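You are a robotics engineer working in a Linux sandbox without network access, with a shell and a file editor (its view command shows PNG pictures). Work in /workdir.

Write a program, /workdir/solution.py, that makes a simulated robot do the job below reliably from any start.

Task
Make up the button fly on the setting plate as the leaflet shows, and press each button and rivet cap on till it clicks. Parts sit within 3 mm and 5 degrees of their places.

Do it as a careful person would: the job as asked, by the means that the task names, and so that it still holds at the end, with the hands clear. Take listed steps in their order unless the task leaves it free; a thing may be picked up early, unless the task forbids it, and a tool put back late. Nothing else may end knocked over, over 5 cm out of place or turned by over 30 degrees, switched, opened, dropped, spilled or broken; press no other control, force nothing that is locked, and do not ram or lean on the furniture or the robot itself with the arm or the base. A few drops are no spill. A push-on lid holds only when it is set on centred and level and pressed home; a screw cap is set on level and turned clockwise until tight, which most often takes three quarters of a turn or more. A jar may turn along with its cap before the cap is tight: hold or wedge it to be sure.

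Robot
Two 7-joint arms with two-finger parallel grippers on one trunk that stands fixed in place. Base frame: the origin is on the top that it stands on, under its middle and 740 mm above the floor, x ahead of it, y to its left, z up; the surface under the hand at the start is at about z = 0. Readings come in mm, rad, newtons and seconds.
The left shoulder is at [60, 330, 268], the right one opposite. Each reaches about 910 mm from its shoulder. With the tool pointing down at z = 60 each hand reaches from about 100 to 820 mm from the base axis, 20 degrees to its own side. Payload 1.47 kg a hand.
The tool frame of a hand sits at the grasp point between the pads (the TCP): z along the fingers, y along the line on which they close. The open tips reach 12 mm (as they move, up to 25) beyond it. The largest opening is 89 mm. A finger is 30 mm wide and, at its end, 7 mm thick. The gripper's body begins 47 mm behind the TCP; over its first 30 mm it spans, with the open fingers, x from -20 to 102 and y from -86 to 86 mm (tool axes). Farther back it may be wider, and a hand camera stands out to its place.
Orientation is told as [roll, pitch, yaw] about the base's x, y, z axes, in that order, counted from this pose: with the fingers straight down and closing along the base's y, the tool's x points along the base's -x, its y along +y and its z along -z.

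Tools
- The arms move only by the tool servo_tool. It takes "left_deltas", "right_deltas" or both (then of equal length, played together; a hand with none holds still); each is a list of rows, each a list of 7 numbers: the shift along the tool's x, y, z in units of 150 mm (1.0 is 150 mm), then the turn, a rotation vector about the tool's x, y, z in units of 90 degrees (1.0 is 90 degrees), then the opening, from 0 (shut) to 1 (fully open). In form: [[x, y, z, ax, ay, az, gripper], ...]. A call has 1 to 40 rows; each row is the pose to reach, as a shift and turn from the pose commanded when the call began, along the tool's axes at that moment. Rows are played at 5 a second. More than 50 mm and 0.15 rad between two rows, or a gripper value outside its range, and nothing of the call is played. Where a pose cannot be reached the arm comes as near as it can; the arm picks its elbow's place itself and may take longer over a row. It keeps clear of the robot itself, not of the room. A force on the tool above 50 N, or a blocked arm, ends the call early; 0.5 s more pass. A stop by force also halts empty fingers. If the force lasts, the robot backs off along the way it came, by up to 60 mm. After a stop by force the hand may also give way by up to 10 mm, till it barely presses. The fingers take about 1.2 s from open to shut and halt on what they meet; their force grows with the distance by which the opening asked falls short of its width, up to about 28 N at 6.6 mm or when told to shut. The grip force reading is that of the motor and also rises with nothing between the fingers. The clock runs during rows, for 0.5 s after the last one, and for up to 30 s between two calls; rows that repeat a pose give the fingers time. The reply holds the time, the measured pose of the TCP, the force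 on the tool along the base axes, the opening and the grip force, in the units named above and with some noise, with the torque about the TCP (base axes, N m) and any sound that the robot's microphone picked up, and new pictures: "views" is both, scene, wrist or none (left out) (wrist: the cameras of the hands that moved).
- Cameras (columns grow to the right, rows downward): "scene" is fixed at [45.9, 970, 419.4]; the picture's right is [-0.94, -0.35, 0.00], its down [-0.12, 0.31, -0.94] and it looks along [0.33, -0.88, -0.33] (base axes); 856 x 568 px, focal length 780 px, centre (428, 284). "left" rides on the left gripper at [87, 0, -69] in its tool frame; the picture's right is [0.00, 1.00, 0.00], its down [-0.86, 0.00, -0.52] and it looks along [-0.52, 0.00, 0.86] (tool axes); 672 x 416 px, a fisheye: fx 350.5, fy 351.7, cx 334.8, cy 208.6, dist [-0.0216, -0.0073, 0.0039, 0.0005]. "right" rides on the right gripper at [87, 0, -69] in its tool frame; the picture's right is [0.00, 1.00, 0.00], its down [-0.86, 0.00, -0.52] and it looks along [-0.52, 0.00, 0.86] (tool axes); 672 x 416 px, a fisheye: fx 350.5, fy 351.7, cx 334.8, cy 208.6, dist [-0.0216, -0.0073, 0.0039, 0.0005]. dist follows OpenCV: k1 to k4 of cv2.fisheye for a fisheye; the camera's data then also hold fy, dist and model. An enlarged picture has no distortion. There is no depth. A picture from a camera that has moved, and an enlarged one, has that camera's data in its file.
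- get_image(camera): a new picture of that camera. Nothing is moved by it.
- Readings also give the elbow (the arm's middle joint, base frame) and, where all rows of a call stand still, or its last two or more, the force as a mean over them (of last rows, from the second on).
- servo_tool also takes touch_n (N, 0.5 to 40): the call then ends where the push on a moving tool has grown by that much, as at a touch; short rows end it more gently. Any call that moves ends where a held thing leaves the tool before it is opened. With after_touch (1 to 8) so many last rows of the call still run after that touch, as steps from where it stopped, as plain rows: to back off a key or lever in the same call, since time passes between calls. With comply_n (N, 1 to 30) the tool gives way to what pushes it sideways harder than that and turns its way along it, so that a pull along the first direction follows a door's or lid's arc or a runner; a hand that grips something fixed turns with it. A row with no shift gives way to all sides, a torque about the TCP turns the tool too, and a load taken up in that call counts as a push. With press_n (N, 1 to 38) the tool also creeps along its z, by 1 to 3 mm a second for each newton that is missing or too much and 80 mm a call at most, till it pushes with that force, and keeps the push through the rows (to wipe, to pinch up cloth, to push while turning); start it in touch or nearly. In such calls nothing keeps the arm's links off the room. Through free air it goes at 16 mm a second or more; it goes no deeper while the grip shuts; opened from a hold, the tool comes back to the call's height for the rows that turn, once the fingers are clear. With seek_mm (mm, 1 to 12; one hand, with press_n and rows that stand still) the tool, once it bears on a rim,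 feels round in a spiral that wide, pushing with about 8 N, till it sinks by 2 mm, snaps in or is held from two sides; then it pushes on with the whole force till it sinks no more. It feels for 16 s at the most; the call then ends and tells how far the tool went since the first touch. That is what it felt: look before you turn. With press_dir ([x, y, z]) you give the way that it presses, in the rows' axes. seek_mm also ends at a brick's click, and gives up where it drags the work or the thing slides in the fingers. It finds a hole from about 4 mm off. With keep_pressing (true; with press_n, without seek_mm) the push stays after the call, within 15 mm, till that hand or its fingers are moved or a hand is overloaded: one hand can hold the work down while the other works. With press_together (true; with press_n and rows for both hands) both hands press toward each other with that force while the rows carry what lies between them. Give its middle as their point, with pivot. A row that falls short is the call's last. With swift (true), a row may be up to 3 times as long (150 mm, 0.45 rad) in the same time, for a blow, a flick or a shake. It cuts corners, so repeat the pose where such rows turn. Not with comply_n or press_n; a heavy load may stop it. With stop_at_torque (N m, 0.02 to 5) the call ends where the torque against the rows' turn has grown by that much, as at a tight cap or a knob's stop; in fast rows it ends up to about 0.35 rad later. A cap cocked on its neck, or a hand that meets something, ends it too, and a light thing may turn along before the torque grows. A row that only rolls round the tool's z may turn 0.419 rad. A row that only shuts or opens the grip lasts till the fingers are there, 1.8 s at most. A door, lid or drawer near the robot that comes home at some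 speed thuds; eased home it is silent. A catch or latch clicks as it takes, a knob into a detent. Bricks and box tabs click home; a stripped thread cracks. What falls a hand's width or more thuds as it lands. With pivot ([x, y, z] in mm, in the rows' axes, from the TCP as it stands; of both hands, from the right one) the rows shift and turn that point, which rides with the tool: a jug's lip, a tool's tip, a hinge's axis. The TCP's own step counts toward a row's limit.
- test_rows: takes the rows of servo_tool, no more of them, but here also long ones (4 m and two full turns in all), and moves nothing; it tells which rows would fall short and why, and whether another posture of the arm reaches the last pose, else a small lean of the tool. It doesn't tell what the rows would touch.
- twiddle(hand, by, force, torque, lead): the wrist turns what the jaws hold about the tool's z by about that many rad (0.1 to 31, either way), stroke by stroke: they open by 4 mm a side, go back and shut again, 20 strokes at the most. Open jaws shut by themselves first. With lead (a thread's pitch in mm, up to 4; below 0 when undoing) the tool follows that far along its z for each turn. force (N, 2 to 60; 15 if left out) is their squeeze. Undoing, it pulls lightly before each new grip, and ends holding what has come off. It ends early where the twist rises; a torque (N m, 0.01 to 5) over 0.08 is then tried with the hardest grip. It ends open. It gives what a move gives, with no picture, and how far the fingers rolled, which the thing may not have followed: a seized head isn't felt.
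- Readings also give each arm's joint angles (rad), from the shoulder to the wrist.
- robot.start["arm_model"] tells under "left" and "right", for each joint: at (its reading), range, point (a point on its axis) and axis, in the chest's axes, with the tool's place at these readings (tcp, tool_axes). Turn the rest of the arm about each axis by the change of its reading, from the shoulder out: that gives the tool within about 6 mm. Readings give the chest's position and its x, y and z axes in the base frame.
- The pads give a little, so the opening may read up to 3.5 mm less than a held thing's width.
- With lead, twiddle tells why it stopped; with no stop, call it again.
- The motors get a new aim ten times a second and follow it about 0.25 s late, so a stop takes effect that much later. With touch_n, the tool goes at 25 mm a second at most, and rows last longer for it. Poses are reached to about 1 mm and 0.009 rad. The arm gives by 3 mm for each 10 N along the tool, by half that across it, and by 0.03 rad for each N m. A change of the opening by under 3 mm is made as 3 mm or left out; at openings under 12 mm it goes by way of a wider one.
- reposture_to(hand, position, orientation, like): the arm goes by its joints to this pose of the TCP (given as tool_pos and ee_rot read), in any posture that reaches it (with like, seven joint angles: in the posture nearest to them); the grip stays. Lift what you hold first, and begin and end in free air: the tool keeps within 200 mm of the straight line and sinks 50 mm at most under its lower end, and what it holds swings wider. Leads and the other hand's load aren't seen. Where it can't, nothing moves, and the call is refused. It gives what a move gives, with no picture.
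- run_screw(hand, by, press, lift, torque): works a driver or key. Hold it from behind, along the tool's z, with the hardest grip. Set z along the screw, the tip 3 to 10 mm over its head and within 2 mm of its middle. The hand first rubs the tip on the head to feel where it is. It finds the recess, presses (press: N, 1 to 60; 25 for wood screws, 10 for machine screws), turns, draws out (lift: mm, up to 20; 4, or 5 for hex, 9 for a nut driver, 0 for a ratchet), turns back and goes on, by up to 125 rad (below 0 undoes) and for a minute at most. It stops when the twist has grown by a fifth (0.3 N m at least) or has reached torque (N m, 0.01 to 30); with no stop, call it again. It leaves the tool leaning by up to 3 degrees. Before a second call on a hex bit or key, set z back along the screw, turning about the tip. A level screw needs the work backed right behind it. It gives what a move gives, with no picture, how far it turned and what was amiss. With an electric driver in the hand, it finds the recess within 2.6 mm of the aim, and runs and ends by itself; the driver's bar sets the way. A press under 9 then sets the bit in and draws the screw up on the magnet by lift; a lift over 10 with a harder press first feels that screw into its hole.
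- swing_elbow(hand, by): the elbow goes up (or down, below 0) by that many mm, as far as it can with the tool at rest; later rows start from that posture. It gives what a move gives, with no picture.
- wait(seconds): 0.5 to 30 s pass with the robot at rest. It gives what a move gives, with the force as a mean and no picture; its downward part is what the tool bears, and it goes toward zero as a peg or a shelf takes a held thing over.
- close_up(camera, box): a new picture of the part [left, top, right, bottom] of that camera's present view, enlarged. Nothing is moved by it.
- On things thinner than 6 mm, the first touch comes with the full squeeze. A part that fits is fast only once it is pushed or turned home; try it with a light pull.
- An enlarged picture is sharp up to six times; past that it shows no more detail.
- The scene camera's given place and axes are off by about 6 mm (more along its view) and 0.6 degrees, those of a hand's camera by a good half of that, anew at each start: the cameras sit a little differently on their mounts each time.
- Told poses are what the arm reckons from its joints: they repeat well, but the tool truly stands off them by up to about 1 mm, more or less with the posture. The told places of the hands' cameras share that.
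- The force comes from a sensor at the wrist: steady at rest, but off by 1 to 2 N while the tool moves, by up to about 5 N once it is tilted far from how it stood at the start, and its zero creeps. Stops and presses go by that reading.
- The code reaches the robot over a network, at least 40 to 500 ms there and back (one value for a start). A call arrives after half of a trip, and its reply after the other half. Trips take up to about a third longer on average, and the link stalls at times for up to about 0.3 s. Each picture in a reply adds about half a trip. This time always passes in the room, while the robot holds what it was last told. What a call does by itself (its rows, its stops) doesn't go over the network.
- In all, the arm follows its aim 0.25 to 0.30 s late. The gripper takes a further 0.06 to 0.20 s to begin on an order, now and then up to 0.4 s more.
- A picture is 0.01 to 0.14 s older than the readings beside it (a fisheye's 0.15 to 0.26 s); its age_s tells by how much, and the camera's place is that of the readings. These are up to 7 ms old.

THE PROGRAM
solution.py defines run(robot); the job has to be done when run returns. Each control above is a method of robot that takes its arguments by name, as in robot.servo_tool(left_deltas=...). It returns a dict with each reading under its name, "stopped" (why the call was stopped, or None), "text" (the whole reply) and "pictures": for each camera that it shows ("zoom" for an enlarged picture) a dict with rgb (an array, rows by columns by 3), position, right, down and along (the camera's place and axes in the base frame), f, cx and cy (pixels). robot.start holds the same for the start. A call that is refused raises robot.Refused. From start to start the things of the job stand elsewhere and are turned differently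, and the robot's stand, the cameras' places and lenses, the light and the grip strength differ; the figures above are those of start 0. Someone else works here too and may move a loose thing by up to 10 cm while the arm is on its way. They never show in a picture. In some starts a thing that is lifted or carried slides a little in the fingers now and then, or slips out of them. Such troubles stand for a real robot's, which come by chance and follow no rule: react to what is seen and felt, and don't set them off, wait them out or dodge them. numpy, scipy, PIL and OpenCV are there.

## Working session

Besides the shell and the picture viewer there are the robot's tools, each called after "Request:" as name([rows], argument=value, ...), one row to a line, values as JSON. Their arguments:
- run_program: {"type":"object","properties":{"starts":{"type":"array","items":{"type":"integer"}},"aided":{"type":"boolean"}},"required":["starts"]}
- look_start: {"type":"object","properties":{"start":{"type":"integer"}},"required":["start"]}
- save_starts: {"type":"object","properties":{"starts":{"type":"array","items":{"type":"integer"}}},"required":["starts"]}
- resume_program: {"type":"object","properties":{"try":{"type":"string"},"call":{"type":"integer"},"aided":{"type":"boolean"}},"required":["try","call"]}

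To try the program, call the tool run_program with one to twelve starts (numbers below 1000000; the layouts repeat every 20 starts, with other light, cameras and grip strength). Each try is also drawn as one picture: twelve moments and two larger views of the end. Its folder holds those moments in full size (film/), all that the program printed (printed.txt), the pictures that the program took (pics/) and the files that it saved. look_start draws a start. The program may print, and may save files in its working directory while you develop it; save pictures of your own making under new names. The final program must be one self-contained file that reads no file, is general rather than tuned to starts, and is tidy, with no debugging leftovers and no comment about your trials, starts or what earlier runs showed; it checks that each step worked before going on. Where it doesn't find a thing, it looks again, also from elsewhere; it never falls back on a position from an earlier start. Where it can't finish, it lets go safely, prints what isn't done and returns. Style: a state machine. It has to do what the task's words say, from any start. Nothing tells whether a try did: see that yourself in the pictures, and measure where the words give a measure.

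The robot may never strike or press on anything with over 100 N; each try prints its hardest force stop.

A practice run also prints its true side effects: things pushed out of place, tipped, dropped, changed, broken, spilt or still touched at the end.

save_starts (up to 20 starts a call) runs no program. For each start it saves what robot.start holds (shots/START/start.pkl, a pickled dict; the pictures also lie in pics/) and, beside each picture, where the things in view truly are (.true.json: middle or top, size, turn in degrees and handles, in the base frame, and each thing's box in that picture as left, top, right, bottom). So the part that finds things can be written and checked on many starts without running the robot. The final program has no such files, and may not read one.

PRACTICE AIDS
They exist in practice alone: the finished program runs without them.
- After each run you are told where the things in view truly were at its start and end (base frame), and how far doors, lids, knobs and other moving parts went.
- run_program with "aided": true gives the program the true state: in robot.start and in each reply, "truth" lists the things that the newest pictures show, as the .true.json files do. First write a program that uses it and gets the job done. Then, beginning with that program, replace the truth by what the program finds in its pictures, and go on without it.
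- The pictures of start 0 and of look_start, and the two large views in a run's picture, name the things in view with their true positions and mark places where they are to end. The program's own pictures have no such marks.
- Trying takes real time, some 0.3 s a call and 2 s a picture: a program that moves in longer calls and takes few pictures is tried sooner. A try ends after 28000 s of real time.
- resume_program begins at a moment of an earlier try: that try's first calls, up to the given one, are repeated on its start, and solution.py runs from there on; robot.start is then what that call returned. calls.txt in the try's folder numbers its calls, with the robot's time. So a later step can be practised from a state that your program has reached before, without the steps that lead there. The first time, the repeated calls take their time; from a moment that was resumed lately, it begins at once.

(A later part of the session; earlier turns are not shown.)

```bash
cd /workdir; cat dev/src/90_debug.py dev/replay.py dev/t_v.py; grep -n "" runs/017_start92/log.txt | sed -n '505,620p' | cut -c1-190
```

```text
# ---------------- development only ----------------
import pickle, time, traceback
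np.set_printoptions(suppress=True, precision=2, linewidth=250)
_S = {'job': None, 'n': 0, 'clock': 0, 't0': time.time()}
def _log(*a):
    with open('log.txt', 'a') as f: print('%6.1f' % _S['clock'], *a, file=f)
def _plain(x):
    if isinstance(x, View): return ('View', x.n)
    if isinstance(x, (Turned, Flat)): return ('Shape', x.name)
    if isinstance(x, Block): return ('Block', x.to_own, x.half, x.rounding)
    if isinstance(x, Part): return ('Part', x.shape.name, x.pose, [v.n for v in x.views])
    if isinstance(x, Match): return ('Match', x.shape.name, x.pose, x.share, x.evidence)
    if isinstance(x, Seat): return ('Seat', x.shape.name, x.place)
    if isinstance(x, Arm): return ('Arm', {k: v for k, v in vars(x).items() if k not in ('robot', 'chain', 'lens')})
    if isinstance(x, (list, tuple)): return [_plain(y) for y in x]
    if isinstance(x, dict) or callable(x) or np.size(x) > 9999: return None
    return x
def _short(x):
    if isinstance(x, View): return 'v%d' % x.n
    if isinstance(x, (Turned, Flat)): return x.name
    if isinstance(x, Seat): return 'seat'
    if isinstance(x, Arm): return x.side
    if isinstance(x, Grip): return 'grip(%s %s direct=%s w=%s cost=%.1f lean=%.0f inhand=%s)' % (x.arm.side, _short(x.part), x.direct, x.width, x.cost, tilt_of(x.pose @ DOWN) / DEGREE, _short(inverse(x.pose) @ x.part.pose))
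    if isinstance(x, (Part, Match)): return '%s%s/%.0f' % (x.shape.name, apply(x.pose, x.shape.middle), tilt_of(x.pose) / DEGREE) + (' s=%.2f e=%.0f' % (x.share, x.evidence) if isinstance(x, Match) else '')
    if isinstance(x, (list, tuple)): return '[' + ' '.join(_short(y) for y in x) + ']'
    if isinstance(x, np.ndarray) and x.shape == (4, 4): return '%s z%s' % (x[:3, 3], np.array2string(x[:3, 2], precision=3))
    if isinstance(x, dict) or callable(x) or np.size(x) > 99: return '.'
    return str(x)
def _trace(cls, name):
    raw = cls.__dict__[name]; static = isinstance(raw, staticmethod); f = getattr(cls, name)
    def g(*a, **k):
        args = a if static else a[1:]
        b = _S['job'].bench
        rec = [name, _plain(args), {key: _plain(v) for key, v in vars(b).items()}]
        text = _short(args); t = time.time()
        r = f(*a, **k)
        _log('    ', name, text, '->', _short(r), '(%.1fs)' % (time.time() - t))
        with open('events.pkl', 'ab') as o: pickle.dump(rec + [None if isinstance(r, Grip) else _plain(r)], o)
        return r
    setattr(cls, name, staticmethod(g) if static else g)
for _n in ('identify', 'identify_flat', 'recess_in', 'held_in', 'is_seated', 'refit', 'find_plate', 'find_leaflet', '_sight_fingertips', '_scan', '_new_spots'): _trace(Finder, _n)
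_trace(Job, '_best_grip')
_vi = View.__init__
def _view_init(self, picture, camera, screens):
    _vi(self, picture, camera, screens); _S['n'] += 1; self.n = _S['n']
    with open('views.pkl', 'ab') as o: pickle.dump((self.n, {k: v for k, v in picture.items() if k != 'rgb'}, camera, _plain(screens.blocks)), o)
View.__init__ = _view_init
_ac = Arm._call
def _call(self, control, **k):
    try: r = _ac(self, control, **k)
    except Setback as e: _log('        REFUSED', self.side, self.joints, np.array(k.get('like', 0)), np.array(k.get('position', 0)), e); raise
    _S['calls'] = _S.get('calls', 0) + 1
    if 'clock' in r and self.side + '_tool_pos' in r:
        _S['clock'] = r['clock']; s = self.side + '_'
        _log('        #%d' % _S['calls'], control[:6], self.side, np.array(r[s + 'tool_pos']) + self.bias, 'rot', r[s + 'ee_rot'], 'F', r[s + 'contact_force'], 'w', r[s + 'width'], (r['stopped'] or '')[:110],
             *[l for l in r['text'].splitlines() if 'heard' in l], *(['q', np.array(r[s + 'joint angles']), 'dq %.2f' % abs(np.array(k['like']) - r[s + 'joint angles']).max()] if 'like' in k else []))
    return r
Arm._call = _call
_am = Arm.move
def _move(self, *legs, **k):
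    if legs and (k.get('touch') or k.get('trim') == 0): _log('          aim', legs[-1][0][:3, 3], Rotation.from_matrix((legs[-1][0] @ DOWN)[:3, :3]).as_euler('xyz').round(3).tolist())
    return _am(self, *legs, **k)
Arm.move = _move
_ls = least_squares
def least_squares(f, x, **k):
    s = _ls(f, x, **k); _log('     BA', s.x, 'rms %.3f max %.2f n %d' % (np.sqrt((s.fun ** 2).mean() * 1.5), abs(s.fun).max(), len(s.fun))); return s
def _state(name):
    f = getattr(Job, name)
    def g(self):
        _log(name.upper(), 'real %.0f' % (time.time() - _S['t0']))
        try: return f(self)
        except Setback as e: _log('  SETBACK', name, e); raise
        except Exception: _log(traceback.format_exc()); raise
    g.__name__ = name; setattr(Job, name, g)
for _n in [n for n in vars(Job) if not n.startswith('_') and n != 'run']: _state(_n)
def run(robot):
    _S['job'] = job = Job(robot)
    pickle.dump({k: v for k, v in robot.start.items()}, open('start.pkl', 'wb'))
    job.run()
    print('clock %.0f real %.0f views %d' % (_S['clock'], time.time() - _S['t0'], _S['n']))
exec(open('/workdir/dev/env.py').read())
SH={s.name:s for s in (*SMALL,PLATE,DENIM,PATCH,MAT,LEAFLET,FINGERTIPS)}
def loadall(p):
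    out=[]
    with open(p,'rb') as f:
        while True:
            try: out.append(pickle.load(f))
            except EOFError: return out
class Run:
    def __init__(s,d):
        s.d=d=glob.glob('/workdir/runs/'+d)[0]; s.start=int(d.split('start')[1].split('_')[0]); s.V={v[0]:v for v in loadall(d+'/views.pkl')}; s.E=loadall(d+'/events.pkl')
        s.pics=[(f[:-5],json.load(open(f))) for f in sorted(glob.glob(d+'/pics/*.json')) if 'true' not in f]
    def file(s,n):
        m=s.V[n][1]; key=lambda j:np.r_[j['position'],j['f'],j['cx'],j['cy'],100*np.array(j['along'])]
        return min(s.pics,key=lambda p:abs(key(p[1])-key(m)).sum())[0]
    @functools.lru_cache(maxsize=6)
    def view(s,n):
        _,m,cam,scr=s.V[n]; d=dict(m); d['rgb']=cv2.imread(s.file(n)+'.png')[:,:,::-1].copy()
        v=View(d,cam,Solids(s.obj(scr))); v.rgb=d['rgb']; v.n=n; v.picture=d; return v
    def obj(s,x):
        if isinstance(x,list): return [s.obj(y) for y in x]
        if not isinstance(x,tuple): return x
        k=x[0]
        if k=='View': return s.view(x[1])
        if k=='Shape': return SH[x[1]]
        if k=='Block': b=Block.__new__(Block); b.to_own,b.half,b.rounding=x[1:]; return b
        if k=='Part': p=Part(SH[x[1]],x[2]); p.vn=x[3]; return p
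        if k=='Match': return Match(SH[x[1]],*x[2:])
        if k=='Seat': q=Seat(SH[x[1]],(0,0),0); q.place=x[2]; return q
        if k=='Arm': a=Arm.__new__(Arm); vars(a).update(x[1]); return a
    def bench(s,e):
        b=Bench(np.array([[60,330,268],[60,-330,268.]])); vars(b).update({k:s.obj(v) for k,v in e[2].items() if k not in('fixed','bounds','stand','homes')}); return b
    def events(s,name): return [e for e in s.E if e[0]==name]
    def truth(s,point):
        t=min([t for t in things(s.start) if t['name'] in NAMES],key=lambda t:length((np.array(t['centre'])-point)[:2]))
        return t,length((np.array(t['centre'])-point)[:2])
def short(m): return 'None' if m is None else '%s%s/%.0f s=%.2f e=%.0f'%(m.shape.name,apply(m.pose,m.shape.middle).round(1),tilt_of(m.pose)/DEGREE,m.share,m.evidence)
def label(im,t,y=14): cv2.putText(im,t,(2,y),0,0.45,(0,0,0),3,16); cv2.putText(im,t,(2,y),0,0.45,(0,255,255),1,16); return im
def tile(im,t,S=480):
    s=S/max(im.shape); im=cv2.resize(im,None,fx=s,fy=s,interpolation=cv2.INTER_AREA)
    c=np.zeros((S,S,3),np.uint8); c[:im.shape[0],:im.shape[1]]=im[:S,:S]; return label(c,t)
# usage: t_v.py run:n,n,n ...   draws mat + identified parts in those views
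exec(open('/workdir/dev/replay.py').read())
out=[]
for a in sys.argv[1:]:
    d,ns=a.split(':'); R=Run(d)
    for n in map(int,ns.split(',')):
        v=R.view(n); im=v.rgb[:,:,::-1].copy(); t=''
        for k,e in enumerate(R.E):
            if e[0]=='identify' and e[1][1][-1][1]==n or e[0]=='identify_flat' and e[1][2][1]==n:
                m=R.obj(e[3]); paint(im,v,m.shape,m.pose); t=short(m)
                paint(im,v,MAT,R.bench(R.E[min(k+1,len(R.E)-1)]).mat.pose,(255,0,255))
            if e[0]=='held_in' and e[1][0][1]==n:
                a=R.obj(e[1]); paint(im,v,a[2],a[1].pose@e[3]); t='held'
        out.append(label(tile(im,'%s v%d'%(d,n),S),t,30) if (S:=int(os.environ.get('S',420))) else 0)
cv2.imwrite('/workdir/dev/m1.png',mont(out,min(4,len(out))))
505: 555.5 APPROACH real 917
506: 559.4         #286 repost left [499.49 487.29 398.9 ] rot [0.009, 0.101, -0.656] F [0.2, 0.7, 0.2] w 54.5  q [ 0.78  0.09 -1.15  1.5  -0.01  1.65  2.12] dq 0.07
507: 562.6         #287 repost right [408.8 -38.9 119.7] rot [0.001, 0.002, 0.002] F [0.1, 0.4, 0.3] w 13.9  q [ 0.72  0.1  -0.03  2.26  0.01  0.78 -2.46] dq 0.03
508: 565.0         #288 servo_ right [408.8 -38.8 119.7] rot [0.001, 0.002, 0.002] F [0.1, 0.2, 0.6] w 80.9 
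509: 565.0      identify_flat [leather patch [408.9  -39.29  24.  ] v97] -> leather patch[408.86 -39.4   23.99]/0 s=0.75 e=55 (0.2s)
510: 565.0      refit [leather patch[408.9  -39.29  24.  ]/0 v97] -> True (0.2s)
511: 565.0      _best_grip [[leather patch[408.86 -39.4   23.99]/0]] -> grip(right leather patch[408.86 -39.4   23.99]/0 direct=True w=68 cost=1.1 lean=0 inhand=[ 0.   -0.   14.53] z[ 0.  0.
512: 565.0 PICK real 926
513: 565.0           aim [408.86 -39.4   38.52] [-0.0, 0.0, 0.001]
514: 571.9         #290 servo_ right [408.8 -39.6  38.7] rot [0.001, 0.002, 0.002] F [0.4, 0.2, 0.3] w 80.9 
515: 574.3         #291 servo_ right [408.9 -39.5  39. ] rot [0.001, 0.002, 0.002] F [0.2, 0.3, 0.5] w 67.9 
516: 576.3         #292 servo_ right [409.  -40.2  68.7] rot [0.001, 0.002, 0.003] F [0.0, 0.3, 0.3] w 67.9 
517: 576.3 CARRY real 943
518: 579.8         #293 repost right [247.9 230.2  68.6] rot [0.002, -0.004, -1.567] F [0.2, 0.3, 0.2] w 67.9  q [ 1.27  0.59 -0.02  1.7   0.01  0.86 -0.34] dq 0.02
519: 579.8 ALIGN real 950
520: 581.8         #294 servo_ right [247.9 229.7  91.4] rot [0.002, -0.004, -1.567] F [0.2, 0.2, -0.2] w 67.9 
521: 581.8      held_in [v98 right leather patch [ 0.04 -0.   15.01] z[ 0.  0. -1.]] -> [-0.31 -0.03 15.1 ] z[-0.021 -0.001 -1.   ] (0.4s)
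522: 581.8 LOWER real 957
523: 581.8           aim [248.05 230.67  63.09] [-0.001, -0.021, -1.567]
524: 585.8         #296 servo_ right [248.6 230.8  63.3] rot [0.0, -0.021, -1.566] F [-0.4, 0.2, 0.5] w 67.9 
525: 585.8           aim [248.05 230.67  59.09] [-0.001, -0.021, -1.567]
526: 587.2         #297 servo_ right [247.7 230.9  58.7] rot [0.0, -0.023, -1.566] F [0.0, 0.4, -0.1] w 67.9 
527: 587.2           aim [248.05 230.67  55.09] [-0.001, -0.021, -1.567]
528: 588.5         #298 servo_ right [247.7 230.6  55.1] rot [0.0, -0.023, -1.566] F [0.0, 0.7, 0.0] w 67.9 
529: 588.5           aim [248.05 230.67  46.09] [-0.001, -0.021, -1.567]
530: 590.4         #299 servo_ right [248.  230.9  54.1] rot [-0.004, -0.018, -1.567] F [0.0, 0.6, 1.1] w 67.9 stopped in row 5 (right hand): the force on the tool changed by as much as was 
531: 590.4 ALIGN real 973
532: 592.9         #300 servo_ right [248.3 230.1  90.7] rot [-0.005, -0.018, -1.567] F [0.1, 0.1, 0.3] w 67.9 
533: 592.9      held_in [v99 right leather patch [-0.31 -0.03 15.1 ] z[-0.021 -0.001 -1.   ]] -> [-0.41  0.02 15.17] z[-0.02 -0.   -1.  ] (0.6s)
534: 592.9 LOWER real 986
535: 592.9           aim [247.99 231.88  63.14] [-0.0, -0.02, -1.568]
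536: 597.1         #302 servo_ right [247.9 231.4  63.3] rot [0.002, -0.021, -1.567] F [-0.1, 0.4, -0.1] w 67.9 
537: 597.1           aim [247.99 231.88  59.14] [-0.0, -0.02, -1.568]
538: 598.5         #303 servo_ right [247.8 231.6  59.1] rot [0.002, -0.021, -1.567] F [0.0, 0.3, 0.2] w 67.9 
539: 598.5           aim [247.99 231.88  55.14] [-0.0, -0.02, -1.568]
540: 600.0         #304 servo_ right [248.6 232.4  55.2] rot [-0.005, -0.016, -1.576] F [-0.3, 0.0, 0.6] w 67.9 
541: 600.0           aim [247.99 231.88  46.14] [-0.0, -0.02, -1.568]
542: 602.0         #305 servo_ right [247.7 232.2  53.8] rot [0.004, -0.023, -1.567] F [0.0, 0.3, 1.3] w 67.9 stopped in row 6 (right hand): the force on the tool changed by as much as was a
543: 602.0 ALIGN real 1005
544: 604.4         #306 servo_ right [248.  230.1  90.6] rot [0.001, -0.021, -1.568] F [-0.2, 0.4, 0.0] w 67.9 
545: 604.4      held_in [v100 right leather patch [-0.41  0.02 15.17] z[-0.02 -0.   -1.  ]] -> [-0.48 -0.03 15.25] z[-0.019 -0.002 -1.   ] (0.4s)
546: 604.4 LOWER real 1014
547: 604.4           aim [248.07 229.7   63.26] [-0.002, -0.019, -1.57]
548: 608.4         #308 servo_ right [247.6 229.3  63.1] rot [-0.005, -0.018, -1.567] F [0.0, 0.3, -0.1] w 67.9 
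549: 608.4           aim [248.07 229.7   59.26] [-0.002, -0.019, -1.57]
550: 609.7         #309 servo_ right [248.7 229.6  59.2] rot [-0.005, -0.018, -1.576] F [-0.4, 0.4, 0.2] w 67.9 
551: 609.7           aim [248.07 229.7   55.26] [-0.002, -0.019, -1.57]
552: 611.0         #310 servo_ right [248.4 229.9  55.1] rot [0.002, -0.023, -1.568] F [0.0, 0.1, 0.1] w 67.9 
553: 611.0           aim [248.07 229.7   46.26] [-0.002, -0.019, -1.57]
554: 613.2         #311 servo_ right [247.9 229.9  54.3] rot [-0.004, -0.018, -1.565] F [0.2, 0.4, 0.9] w 67.9 stopped in row 6 (right hand): the force on the tool changed by as much as was 
555: 613.2 ALIGN real 1032
556: 615.5         #312 servo_ right [248.3 230.   91.4] rot [-0.003, -0.015, -1.574] F [0.1, 0.4, 0.2] w 67.9 
557: 615.5      held_in [v101 right leather patch [-0.48 -0.03 15.25] z[-0.019 -0.002 -1.   ]] -> [-0.54 -0.06 15.32] z[-0.018 -0.004 -1.   ] (0.4s)
558: 615.5 LOWER real 1041
559: 615.5           aim [248.14 233.11  63.27] [-0.004, -0.018, -1.572]
560: 619.6         #314 servo_ right [248.5 232.7  62.6] rot [-0.005, -0.015, -1.574] F [0.0, 0.5, 0.2] w 67.9 
561: 619.6           aim [248.14 233.11  59.27] [-0.004, -0.018, -1.572]
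562: 621.0         #315 servo_ right [247.8 233.6  59.5] rot [-0.003, -0.015, -1.574] F [0.0, 0.1, 0.1] w 67.9 
563: 621.0           aim [248.14 233.11  55.27] [-0.004, -0.018, -1.572]
564: 622.3         #316 servo_ right [247.4 232.4  55.2] rot [-0.003, -0.015, -1.574] F [-0.1, 0.4, 0.5] w 67.9 
565: 622.3           aim [248.14 233.11  46.27] [-0.004, -0.018, -1.572]
566: 624.5         #317 servo_ right [249.1 233.3  54. ] rot [0.0, -0.028, -1.576] F [-0.2, 0.1, 1.0] w 67.9 stopped in row 6 (right hand): the force on the tool changed by as much as was as
567: 624.5 ALIGN real 1062
568: 626.9         #318 servo_ right [247.6 230.4  90.5] rot [-0.004, -0.016, -1.566] F [0.1, 0.4, 0.1] w 67.9 
569: 626.9      held_in [v102 right leather patch [-0.54 -0.06 15.32] z[-0.018 -0.004 -1.   ]] -> [-0.62 -0.08 15.38] z[-0.017 -0.004 -1.   ] (0.4s)
570: 626.9 LOWER real 1071
571: 626.9           aim [248.16 228.7   63.4 ] [-0.004, -0.017, -1.572]
572: 630.9         #320 servo_ right [248.1 227.9  63. ] rot [-0.004, -0.016, -1.567] F [0.1, 0.4, 0.4] w 67.9 
573: 630.9           aim [248.16 228.7   59.4 ] [-0.004, -0.017, -1.572]
574: 632.2         #321 servo_ right [248.  229.   59.8] rot [-0.004, -0.016, -1.567] F [-0.1, 0.2, 0.1] w 67.9 
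575: 632.2           aim [248.16 228.7   55.4 ] [-0.004, -0.017, -1.572]
576: 633.6         #322 servo_ right [247.9 229.2  55.4] rot [-0.004, -0.016, -1.574] F [0.3, 0.6, 0.3] w 67.9 
577: 633.6           aim [248.16 228.7   46.4 ] [-0.004, -0.017, -1.572]
578: 635.5         #323 servo_ right [248.3 228.4  54.1] rot [-0.002, -0.016, -1.574] F [0.0, 0.5, 0.8] w 67.9 stopped in row 4 (right hand): the force on the tool changed by as much as was 
579: 635.5 ALIGN real 1091
580: 637.9         #324 servo_ right [248.  230.6  91.2] rot [-0.004, -0.016, -1.574] F [-0.1, 0.7, 0.0] w 67.9 
581: 637.9      held_in [v103 right leather patch [-0.62 -0.08 15.38] z[-0.017 -0.004 -1.   ]] -> [-0.65 -0.09 15.44] z[-0.017 -0.005 -1.   ] (0.4s)
582: 637.9 LOWER real 1099
583: 637.9           aim [249.31 230.96  63.42] [-0.005, -0.017, -1.572]
584: 641.8         #326 servo_ right [248.9 231.3  63.4] rot [-0.011, -0.014, -1.574] F [0.3, -0.1, 0.1] w 67.9 
585: 641.8           aim [249.31 230.96  59.42] [-0.005, -0.017, -1.572]
586: 643.1         #327 servo_ right [249.9 230.8  59.2] rot [-0.004, -0.019, -1.574] F [0.1, 0.3, 0.5] w 67.9 
587: 643.1           aim [249.31 230.96  55.42] [-0.005, -0.017, -1.572]
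588: 644.5         #328 servo_ right [248.8 231.3  55.6] rot [-0.003, -0.017, -1.574] F [0.4, 0.4, 0.4] w 67.9 
589: 644.5           aim [249.31 230.96  46.42] [-0.005, -0.017, -1.572]
590: 646.5         #329 servo_ right [249.7 231.1  54.3] rot [-0.011, -0.014, -1.565] F [-0.1, 0.2, 1.5] w 67.9 stopped in row 6 (right hand): the force on the tool changed by as much as was
591: 646.5 ALIGN real 1119
592: 648.9         #330 servo_ right [248.3 230.4  92. ] rot [-0.004, -0.018, -1.574] F [0.1, 0.2, 0.0] w 67.9 
593: 648.9      held_in [v104 right leather patch [-0.65 -0.09 15.44] z[-0.017 -0.005 -1.   ]] -> [-0.68 -0.15 15.46] z[-0.016 -0.007 -1.   ] (0.5s)
594: 648.9 LOWER real 1128
595: 648.9           aim [247.15 230.98  63.45] [-0.007, -0.016, -1.575]
596: 652.7         #332 servo_ right [247.  230.4  62.8] rot [-0.004, -0.018, -1.574] F [-0.2, 0.5, 0.1] w 67.9 
597: 652.7           aim [247.15 230.98  59.45] [-0.007, -0.016, -1.575]
598: 654.1         #333 servo_ right [247.8 231.4  59.9] rot [-0.004, -0.018, -1.574] F [0.1, 0.5, 0.2] w 67.9 
599: 654.1           aim [247.15 230.98  55.45] [-0.007, -0.016, -1.575]
600: 655.4         #334 servo_ right [246.4 230.8  55.7] rot [-0.011, -0.012, -1.574] F [0.2, 0.3, 0.1] w 67.9 
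601: 655.4           aim [247.15 230.98  46.45] [-0.007, -0.016, -1.575]
602: 657.3         #335 servo_ right [246.6 230.9  54.7] rot [-0.009, -0.012, -1.574] F [0.1, 0.3, 1.1] w 67.9 stopped in row 5 (right hand): the force on the tool changed by as much as was 
603: 657.3   SETBACK lower the leather patch stops 11.2 mm above its seat
604: 657.3 RECOVER real 1147
605: 658.6         #336 wait right [246.6 230.9  54.7] rot [-0.009, -0.012, -1.574] F [0.1, 0.7, 0.9] w 67.9 
606: 660.2         #337 wait left [499.79 486.89 398.6 ] rot [0.009, 0.101, -0.658] F [0.0, 0.9, 0.2] w 54.5 
607: 662.0         #338 servo_ right [247.1 231.4  69. ] rot [-0.007, -0.023, -1.583] F [0.0, 0.7, 0.1] w 67.9 
608: 662.0 SET_DOWN real 1164
609: 664.3         #339 repost right [409.7 -40.1  69.8] rot [-0.007, -0.018, -3.14] F [0.2, 0.5, 0.1] w 67.9  q [0.68 0.21 0.01 2.29 0.02 0.65 0.67] dq 0.01
610: 664.3           aim [409.83 -39.55  35.44] [-0.007, -0.016, -3.141]
611: 668.7         #340 servo_ right [409.9 -40.   39.3] rot [-0.007, -0.018, -3.14] F [0.1, 0.3, 0.5] w 67.9 stopped in row 17 (right hand): the force on the tool changed by as much as was 
612: 670.1         #341 servo_ right [409.9 -40.   39.2] rot [-0.007, -0.018, -3.14] F [-0.1, 0.1, 0.2] w 80.4 
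613: 672.1         #342 servo_ right [409.8 -39.8  65.8] rot [-0.007, -0.016, -3.14] F [0.2, 0.3, 0.1] w 80.4 
614: 672.1 RETRY real 1183
615: 672.1 INSPECT real 1183
616: 674.7         #343 repost right [270.3 150.9 151.9] rot [0.0, -0.016, 3.142] F [0.1, 0.2, 0.2] w 80.4  q [1.13 0.27 0.02 1.93 0.01 0.95 1.15] dq 0.02
617: 676.1         #344 wait right [270.2 150.9 151.8] rot [0.0, -0.016, 3.142] F [0.0, 0.3, 0.2] w 80.4 
618: 676.1      is_seated [v105 seat] -> False (0.2s)
619: 680.4         #346 repost right [281.4 196.1 230.9] rot [0.0, -0.049, -1.834] F [-0.1, 0.3, 0.1] w 80.4  q [ 1.15  0.38  0.03  1.52 -0.02  1.28 -0.12] dq 0.03
620: 681.8         #347 wait right [281.5 196.  230.9] rot [0.0, -0.049, -1.834] F [-0.2, 0.2, 0.1] w 80.4 
```

```bash
cd /workdir; grep -n "" runs/017_start92/log.txt | sed -n '455,505p' | cut -c1-175; cd dev; S=600 python t_v.py 017_start92:95,96,98,105
```

```text
455: 501.8      is_seated [v87 seat] -> True (3.6s)
456: 501.8      recess_in [v88 seat] -> [313.87  77.76  19.  ] z[ 0. -0.  1.] (2.7s)
457: 501.8      is_seated [v88 seat] -> True (3.0s)
458: 501.8      recess_in [v89 seat] -> [268.67 229.52  19.  ] z[-0.  0.  1.] (2.0s)
459: 501.8      is_seated [v89 seat] -> True (2.2s)
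460: 501.8      recess_in [v90 seat] -> [226.68 229.57  19.  ] z[-0. -0.  1.] (1.0s)
461: 501.8      is_seated [v90 seat] -> True (1.1s)
462: 501.8 SEARCH real 842
463: 517.1         #265 repost left [362.89 303.79 233.5 ] rot [0.005, 0.313, -2.353] F [0.1, 0.4, -0.2] w 35.3  q [ 0.29 -0.74 -0.03  2.71 -0.33  1.04  1.21] dq 0.03
464: 518.5         #266 wait left [362.89 303.89 233.2 ] rot [0.0, 0.312, -2.356] F [0.2, 0.6, 0.1] w 35.3 
465: 518.5      identify_flat [denim [345.05 304.57  10.  ] v92] -> denim[327.97 249.56  12.99]/0 s=0.81 e=197 (0.5s)
466: 518.5      _new_spots [v91 .] -> [[271.43 232.01  26.  ] [374.04 253.44  18.  ] [230.62 231.93  26.  ] [330.05 327.42  18.  ] [289.12 327.35  18.  ] [373.9 327.5  18. ] [
467: 518.5      identify [[373.9 327.5  18. ] [v93] steel] -> tack[369.46 328.25  16.28]/120 s=0.37 e=-9 (0.3s)
468: 518.5      identify [[373.97 290.47  18.  ] [v93] steel] -> tack[373.81 294.16  17.69]/138 s=0.37 e=-9 (0.3s)
469: 518.5      identify [[359.32 307.01  18.  ] [v93] steel] -> tack[351.46 312.99  17.45]/107 s=0.43 e=-6 (0.2s)
470: 518.5      _scan [left [381.79 326.09  74.3 ] .] -> [v91 [[0.36529829067613917 tack[369.46 328.25  16.28]/120] [0.3672308632828488 tack[373.81 294.16  17.69]/138] [0.4263
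471: 518.5 CHOOSE real 857
472: 518.5      _best_grip [[denim[327.97 249.56  12.99]/0]] -> grip(left denim[327.97 249.56  12.99]/0 direct=True w=42 cost=9.8 lean=0 inhand=[45.    0.   20.16] z[-0. -0. -
473: 518.5 APPROACH real 857
474: 524.0         #270 repost left [373.89 281.29 119.7 ] rot [-0.002, 0.0, -1.567] F [0.4, 0.7, 0.2] w 35.3  q [ 0.14 -0.35  0.02  2.73  0.01  0.76  1.72] dq 0.02
475: 525.8         #271 servo_ left [373.89 281.29 119.8 ] rot [0.0, 0.0, -1.569] F [0.2, 0.8, 0.4] w 55.2 
476: 525.8      identify_flat [denim [327.97 249.56  12.99] v94] -> denim[328.03 249.73  12.97]/0 s=0.80 e=204 (0.8s)
477: 525.8      refit [denim[327.97 249.56  12.99]/0 v94] -> True (0.8s)
478: 525.8      _best_grip [[denim[328.03 249.73  12.97]/0]] -> grip(left denim[328.03 249.73  12.97]/0 direct=True w=42 cost=9.5 lean=0 inhand=[45.   -0.   20.16] z[-0.  0. -
479: 525.8 PICK real 863
480: 525.8           aim [373.58 281.66  33.13] [-0.0, -0.0, -1.572]
481: 533.5         #273 servo_ left [373.59 281.89  33.2 ] rot [0.0, 0.0, -1.569] F [0.2, 1.1, 0.5] w 55.2 
482: 536.0         #274 servo_ left [373.69 281.89  33.3 ] rot [0.0, 0.0, -1.571] F [0.3, 0.6, 0.4] w 42.0 
483: 538.3         #275 servo_ left [373.59 281.29  74.7 ] rot [0.0, 0.0, -1.569] F [0.2, 0.6, -0.1] w 42.0 
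484: 538.3 CARRY real 879
485: 539.9         #276 repost left [313.79 185.09  74.7 ] rot [0.0, 0.0, -1.569] F [0.0, 0.7, 0.1] w 42.0  q [ 0.5  -0.31  0.01  2.86  0.01  0.59  2.08] dq 0.02
486: 539.9 ALIGN real 883
487: 541.9         #277 servo_ left [314.49 184.99  93.2 ] rot [0.0, 0.0, -1.569] F [0.1, 0.8, 0.0] w 42.0 
488: 541.9      held_in [v95 left denim [44.77 -0.   20.33] z[-0.  0. -1.]] -> [44.53  0.19 22.05] z[ 0.014  0.012 -1.   ] (1.1s)
489: 541.9 LOWER real 890
490: 541.9           aim [313.7  185.17  66.41] [0.012, 0.014, -1.568]
491: 545.9         #279 servo_ left [312.99 185.29  65.9 ] rot [0.01, 0.014, -1.569] F [0.3, 1.0, -0.4] w 42.0 
492: 545.9           aim [313.7  185.17  62.41] [0.012, 0.014, -1.568]
493: 547.3         #280 servo_ left [313.69 184.69  63.2 ] rot [0.01, 0.014, -1.569] F [0.3, 1.2, -0.1] w 42.0 
494: 547.3           aim [313.7  185.17  58.41] [0.012, 0.014, -1.568]
495: 548.8         #281 servo_ left [314.19 185.69  58.2 ] rot [0.01, 0.014, -1.571] F [0.1, 0.6, -0.2] w 42.0 
496: 548.8           aim [313.7  185.17  49.41] [0.012, 0.014, -1.568]
497: 552.2         #282 servo_ left [313.19 185.09  49.5 ] rot [0.017, 0.008, -1.56] F [0.2, 1.0, -0.4] w 42.0 
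498: 553.8         #283 servo_ left [313.29 184.99  49.6 ] rot [0.017, 0.008, -1.56] F [0.4, 0.9, -0.2] w 54.5 
499: 555.5         #284 servo_ left [313.99 184.79  72.5 ] rot [0.019, 0.009, -1.562] F [0.1, 1.0, 0.3] w 54.5 
500: 555.5 CHECK real 915
501: 555.5      is_seated [v96 seat] -> True (0.2s)
502: 555.5 TICK_OFF real 917
503: 555.5 CHOOSE real 917
504: 555.5      _best_grip [[leather patch[408.9  -39.29  24.  ]/0]] -> grip(right leather patch[408.9  -39.29  24.  ]/0 direct=True w=68 cost=5.3 lean=0 inhand=[-0.   -0.   1
505: 555.5 APPROACH real 917
```

View /workdir/dev/m1.png

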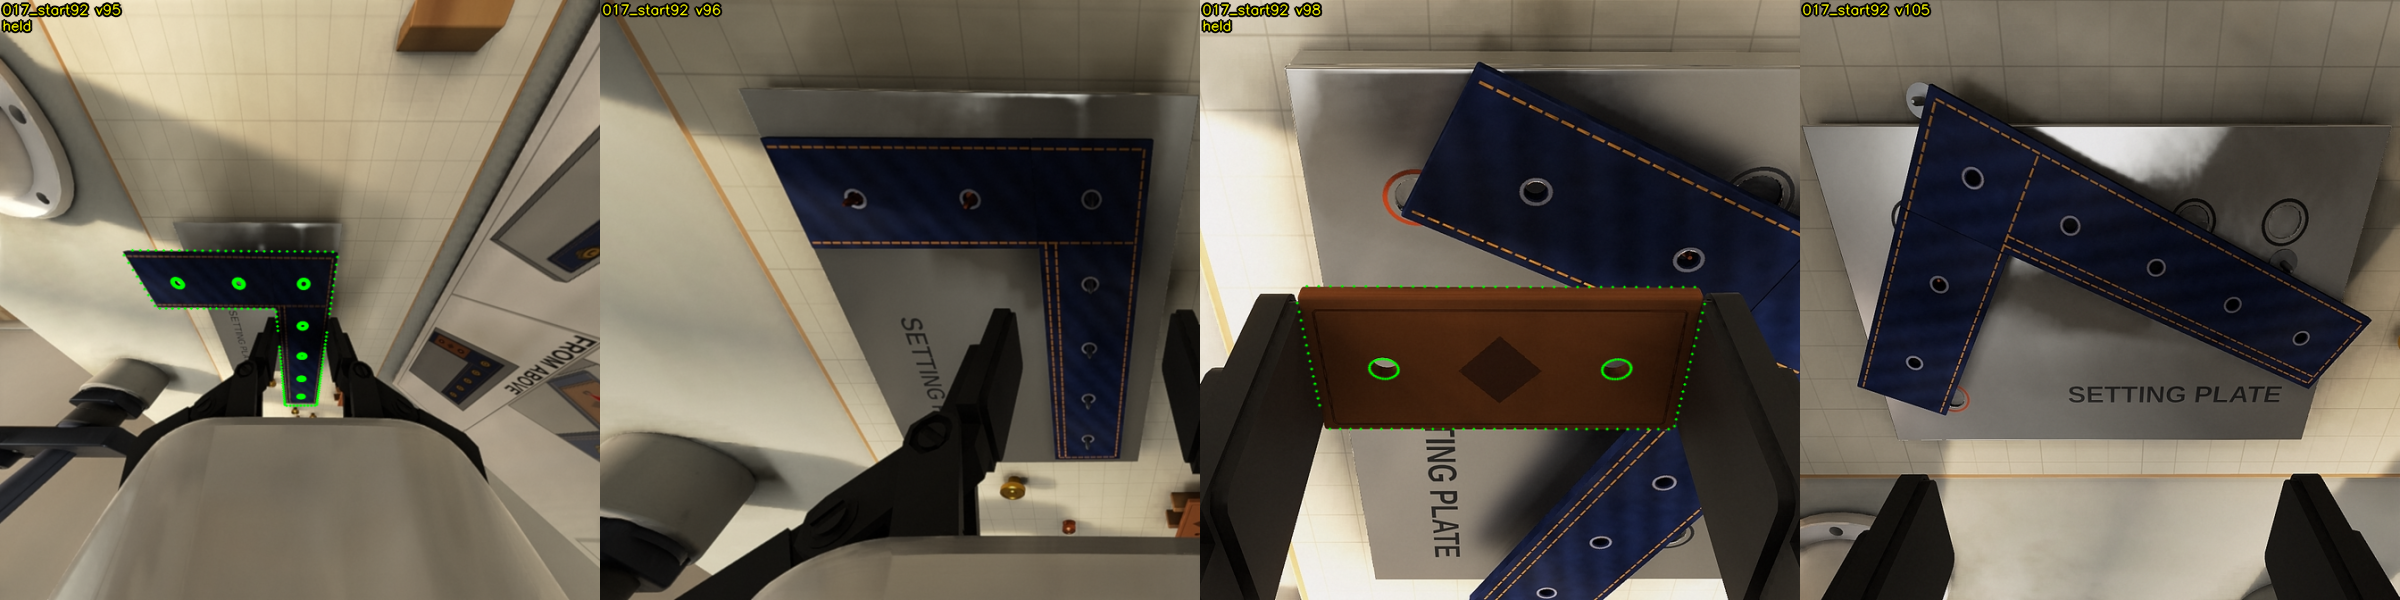

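```bash
cd /workdir; grep -n "" runs/017_start92/log.txt | sed -n '621,680p' | cut -c1-230
```

```text
621: 681.8      is_seated [v106 seat] -> False (0.2s)
622: 681.8 INSPECT real 1194
623: 684.6         #349 repost right [272.  153.7 153.5] rot [0.0, -0.02, -1.834] F [0.2, 0.3, 0.3] w 80.4  q [ 1.18  0.28 -0.02  1.9   0.    0.98 -0.15] dq 0.02
624: 686.0         #350 wait right [271.8 154.  153.6] rot [0.0, -0.02, -1.834] F [0.3, 0.4, 0.2] w 80.4 
625: 686.0      recess_in [v107 seat] -> None (0.5s)
626: 686.0      is_seated [v107 seat] -> None (0.5s)
627: 693.2         #358 repost right [307.9 227.3 130.2] rot [0.004, -0.054, -2.882] F [0.1, 0.5, 0.6] w 80.4  q [1.13 0.59 0.02 1.5  0.04 1.09 0.86] dq 0.02
628: 694.7         #359 wait right [307.9 227.1 130.6] rot [0.002, -0.054, -2.88] F [-0.2, 0.5, 0.3] w 80.4 
629: 694.7      recess_in [v114 seat] -> None (0.6s)
630: 694.7      is_seated [v114 seat] -> None (0.6s)
631: 694.7      recess_in [v108 seat] -> None (0.5s)
632: 694.7      is_seated [v108 seat] -> None (0.5s)
633: 698.0         #361 repost right [308.9 189.1 130.8] rot [0.002, -0.054, -2.88] F [0.2, 0.6, 0.2] w 80.4  q [1.1  0.47 0.01 1.68 0.04 1.02 0.83] dq 0.01
634: 699.4         #362 wait right [308.9 189.5 130.8] rot [0.002, -0.054, -2.88] F [0.1, 0.7, 0.4] w 80.4 
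635: 699.4      recess_in [v115 seat] -> None (0.5s)
636: 699.4      is_seated [v115 seat] -> None (0.5s)
637: 699.4      recess_in [v109 seat] -> None (0.9s)
638: 699.4      is_seated [v109 seat] -> None (0.9s)
639: 702.7         #364 repost right [308.  151.4 131.1] rot [0.0, -0.052, -2.88] F [0.3, 0.4, 0.4] w 80.4  q [1.07 0.36 0.01 1.85 0.04 0.97 0.79] dq 0.01
640: 704.1         #365 wait right [308.1 151.6 130.9] rot [0.002, -0.054, -2.88] F [-0.1, 0.6, 0.6] w 80.4 
641: 704.1      recess_in [v116 seat] -> None (0.5s)
642: 704.1      is_seated [v116 seat] -> None (0.5s)
643: 704.1      recess_in [v110 seat] -> None (0.5s)
644: 704.1      is_seated [v110 seat] -> None (0.5s)
645: 707.2         #367 repost right [308.2 113.3 130.9] rot [0.0, -0.052, -2.88] F [0.3, 0.3, 0.1] w 80.4  q [1.04 0.26 0.   1.99 0.04 0.92 0.76] dq 0.00
646: 708.7         #368 wait right [308.4 113.6 130.8] rot [0.002, -0.054, -2.88] F [0.3, 0.4, 0.1] w 80.4 
647: 708.7      recess_in [v117 seat] -> None (0.5s)
648: 708.7      is_seated [v117 seat] -> None (0.5s)
649: 708.7      recess_in [v111 seat] -> None (0.6s)
650: 708.7      is_seated [v111 seat] -> None (0.6s)
651: 711.8         #370 repost right [308.2  75.1 130.5] rot [0.002, -0.054, -2.878] F [0.0, 0.4, 0.0] w 80.4  q [ 1.01  0.17 -0.01  2.12  0.05  0.89  0.71] dq 0.01
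652: 713.2         #371 wait right [308.4  75.2 130.6] rot [0.002, -0.054, -2.88] F [0.0, 0.5, 0.2] w 80.4 
653: 713.2      recess_in [v118 seat] -> None (0.5s)
654: 713.2      is_seated [v118 seat] -> None (0.5s)
655: 713.2      recess_in [v112 seat] -> None (0.5s)
656: 713.2      is_seated [v112 seat] -> None (0.5s)
657: 718.4         #373 repost right [274.7 227.8 130.9] rot [0.0, -0.053, -0.524] F [0.3, 0.7, -0.1] w 80.4  q [ 1.24  0.53 -0.02  1.61 -0.05  1.02 -1.37] dq 0.02
658: 719.8         #374 wait right [274.9 227.6 131.2] rot [0.002, -0.052, -0.525] F [0.4, 0.5, -0.1] w 80.4 
659: 719.8      recess_in [v119 seat] -> None (0.6s)
660: 719.8      is_seated [v119 seat] -> None (0.6s)
661: 719.8      recess_in [v113 seat] -> None (0.5s)
662: 719.8      is_seated [v113 seat] -> None (0.5s)
663: 723.1         #376 repost right [233.6 231.2 131.1] rot [0.002, -0.052, 0.0] F [0.1, 0.3, 0.0] w 80.4  q [ 1.3   0.47 -0.02  1.69 -0.05  0.96 -1.83] dq 0.02
664: 724.5         #377 wait right [233.5 231.3 130.9] rot [0.002, -0.052, -0.003] F [0.1, 0.6, 0.5] w 80.4 
665: 724.5      recess_in [v120 seat] -> None (0.6s)
666: 724.5      is_seated [v120 seat] -> None (0.6s)
667: 724.5 SEARCH real 1246
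668: 724.5 CHOOSE real 1246
669: 724.5      _best_grip [[denim[268.48 153.04  25.  ]/0]] -> grip(right denim[268.48 153.04  25.  ]/0 direct=False w=42 cost=8.6 lean=0 inhand=[57.    0.   20.16] z[ 0. -0. -1.]) (0.0s)
670: 724.5 STUDY real 1246
671: 727.2         #379 repost right [225.4 166.1 231.3] rot [0.009, -0.051, -0.263] F [0.5, 0.5, 0.6] w 80.4  q [ 1.3   0.17 -0.04  1.83 -0.05  1.13 -1.59] dq 0.04
672: 728.6         #380 wait right [225.5 166.1 231. ] rot [0.003, -0.051, -0.262] F [0.0, 0.2, 0.2] w 80.4 
673: 728.6      identify_flat [denim [268.48 153.04  25.  ] v121] -> denim[258.43 151.17  31.95]/4 s=0.89 e=316 (0.5s)
674: 728.6      refit [denim[268.48 153.04  25.  ]/0 v121 0.42] -> True (0.5s)
675: 728.6      _best_grip [[denim[258.43 151.17  31.95]/4]] -> grip(right denim[258.43 151.17  31.95]/4 direct=False w=42 cost=1.2 lean=4 inhand=[57.    0.   18.36] z[-0. -0. -1.]) (0.0s)
676: 728.6 APPROACH real 1251
677: 732.8         #382 repost right [303.2 145.4 122.3] rot [0.04, 0.049, -2.037] F [0.0, 0.5, 0.3] w 80.4  q [ 1.08  0.3   0.03  1.99 -0.07  0.8   0.05] dq 0.03
678: 734.8         #383 servo_ right [303.2 145.5 122.7] rot [0.04, 0.05, -2.035] F [-0.1, 0.3, 0.2] w 54.5 
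679: 734.8      identify_flat [denim [258.43 151.17  31.95] v122] -> denim[258.49 151.15  31.95]/4 s=0.92 e=332 (0.6s)
680: 734.8      refit [denim[258.43 151.17  31.95]/4 v122] -> True (0.6s)
```

```bash
cd /workdir; cat runs/017_start100/printed.txt | cut -c1-200; grep -n "SETBACK" runs/017_start100/log.txt | cut -c1-160; ls runs/017_start92/film | head -20
```

```text
pick: the left hand fell short
carry: stopped (right hand): the held thing left the tool; the commanded pose is now the measured one
search: no leather patch is to be found
search: no leather patch is to be found
search: no leather patch is to be found
pick: stopped in row 1 (left hand): the force on the tool passed its limit at 50 N (the readings are from after the stop); the commanded pose is now the measured one
search: no leather patch is to be found
search: no leather patch is to be found
search: no leather patch is to be found
approach: there is no way to take the leather patch
pick: the fingers read 61.6 mm on the leather patch
approach: there is no way to take the leather patch
approach: there is no way to take the leather patch
pick: stopped in row 3 (right hand): the held thing left the tool; the commanded pose is now the measured one
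approach: there is no way to take the leather patch
Not fitted: 1 x leather patch, 5 x button, 2 x rivet cap
clock 1180 real 1597 views 223
201: 200.2   SETBACK pick the left hand fell short
444: 447.5   SETBACK carry stopped (right hand): the held thing left the tool; the commanded pose is now the measured one
516: 537.3   SETBACK search no leather patch is to be found
593: 639.1   SETBACK search no leather patch is to be found
663: 721.1   SETBACK search no leather patch is to be found
732: 791.4   SETBACK pick stopped in row 1 (left hand): the force on the tool passed its limit at 50 N (the readings are from after the stop); the commanded pos
803: 870.0   SETBACK search no leather patch is to be found
877: 958.1   SETBACK search no leather patch is to be found
947:1039.3   SETBACK search no leather patch is to be found
979:1068.4   SETBACK approach there is no way to take the leather patch
1012:1097.0   SETBACK pick the fingers read 61.6 mm on the leather patch
1039:1115.0   SETBACK approach there is no way to take the leather patch
1068:1133.5   SETBACK approach there is no way to take the leather patch
1095:1156.0   SETBACK pick stopped in row 3 (right hand): the held thing left the tool; the commanded pose is now the measured one
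1122:1177.0   SETBACK approach there is no way to take the leather patch
00_0s.png
01_37s.png
02_64s.png
03_104s.png
04_135s.png
05_198s.png
06_250s.png
07_350s.png
08_432s.png
09_593s.png
10_695s.png
11_792s.png
```

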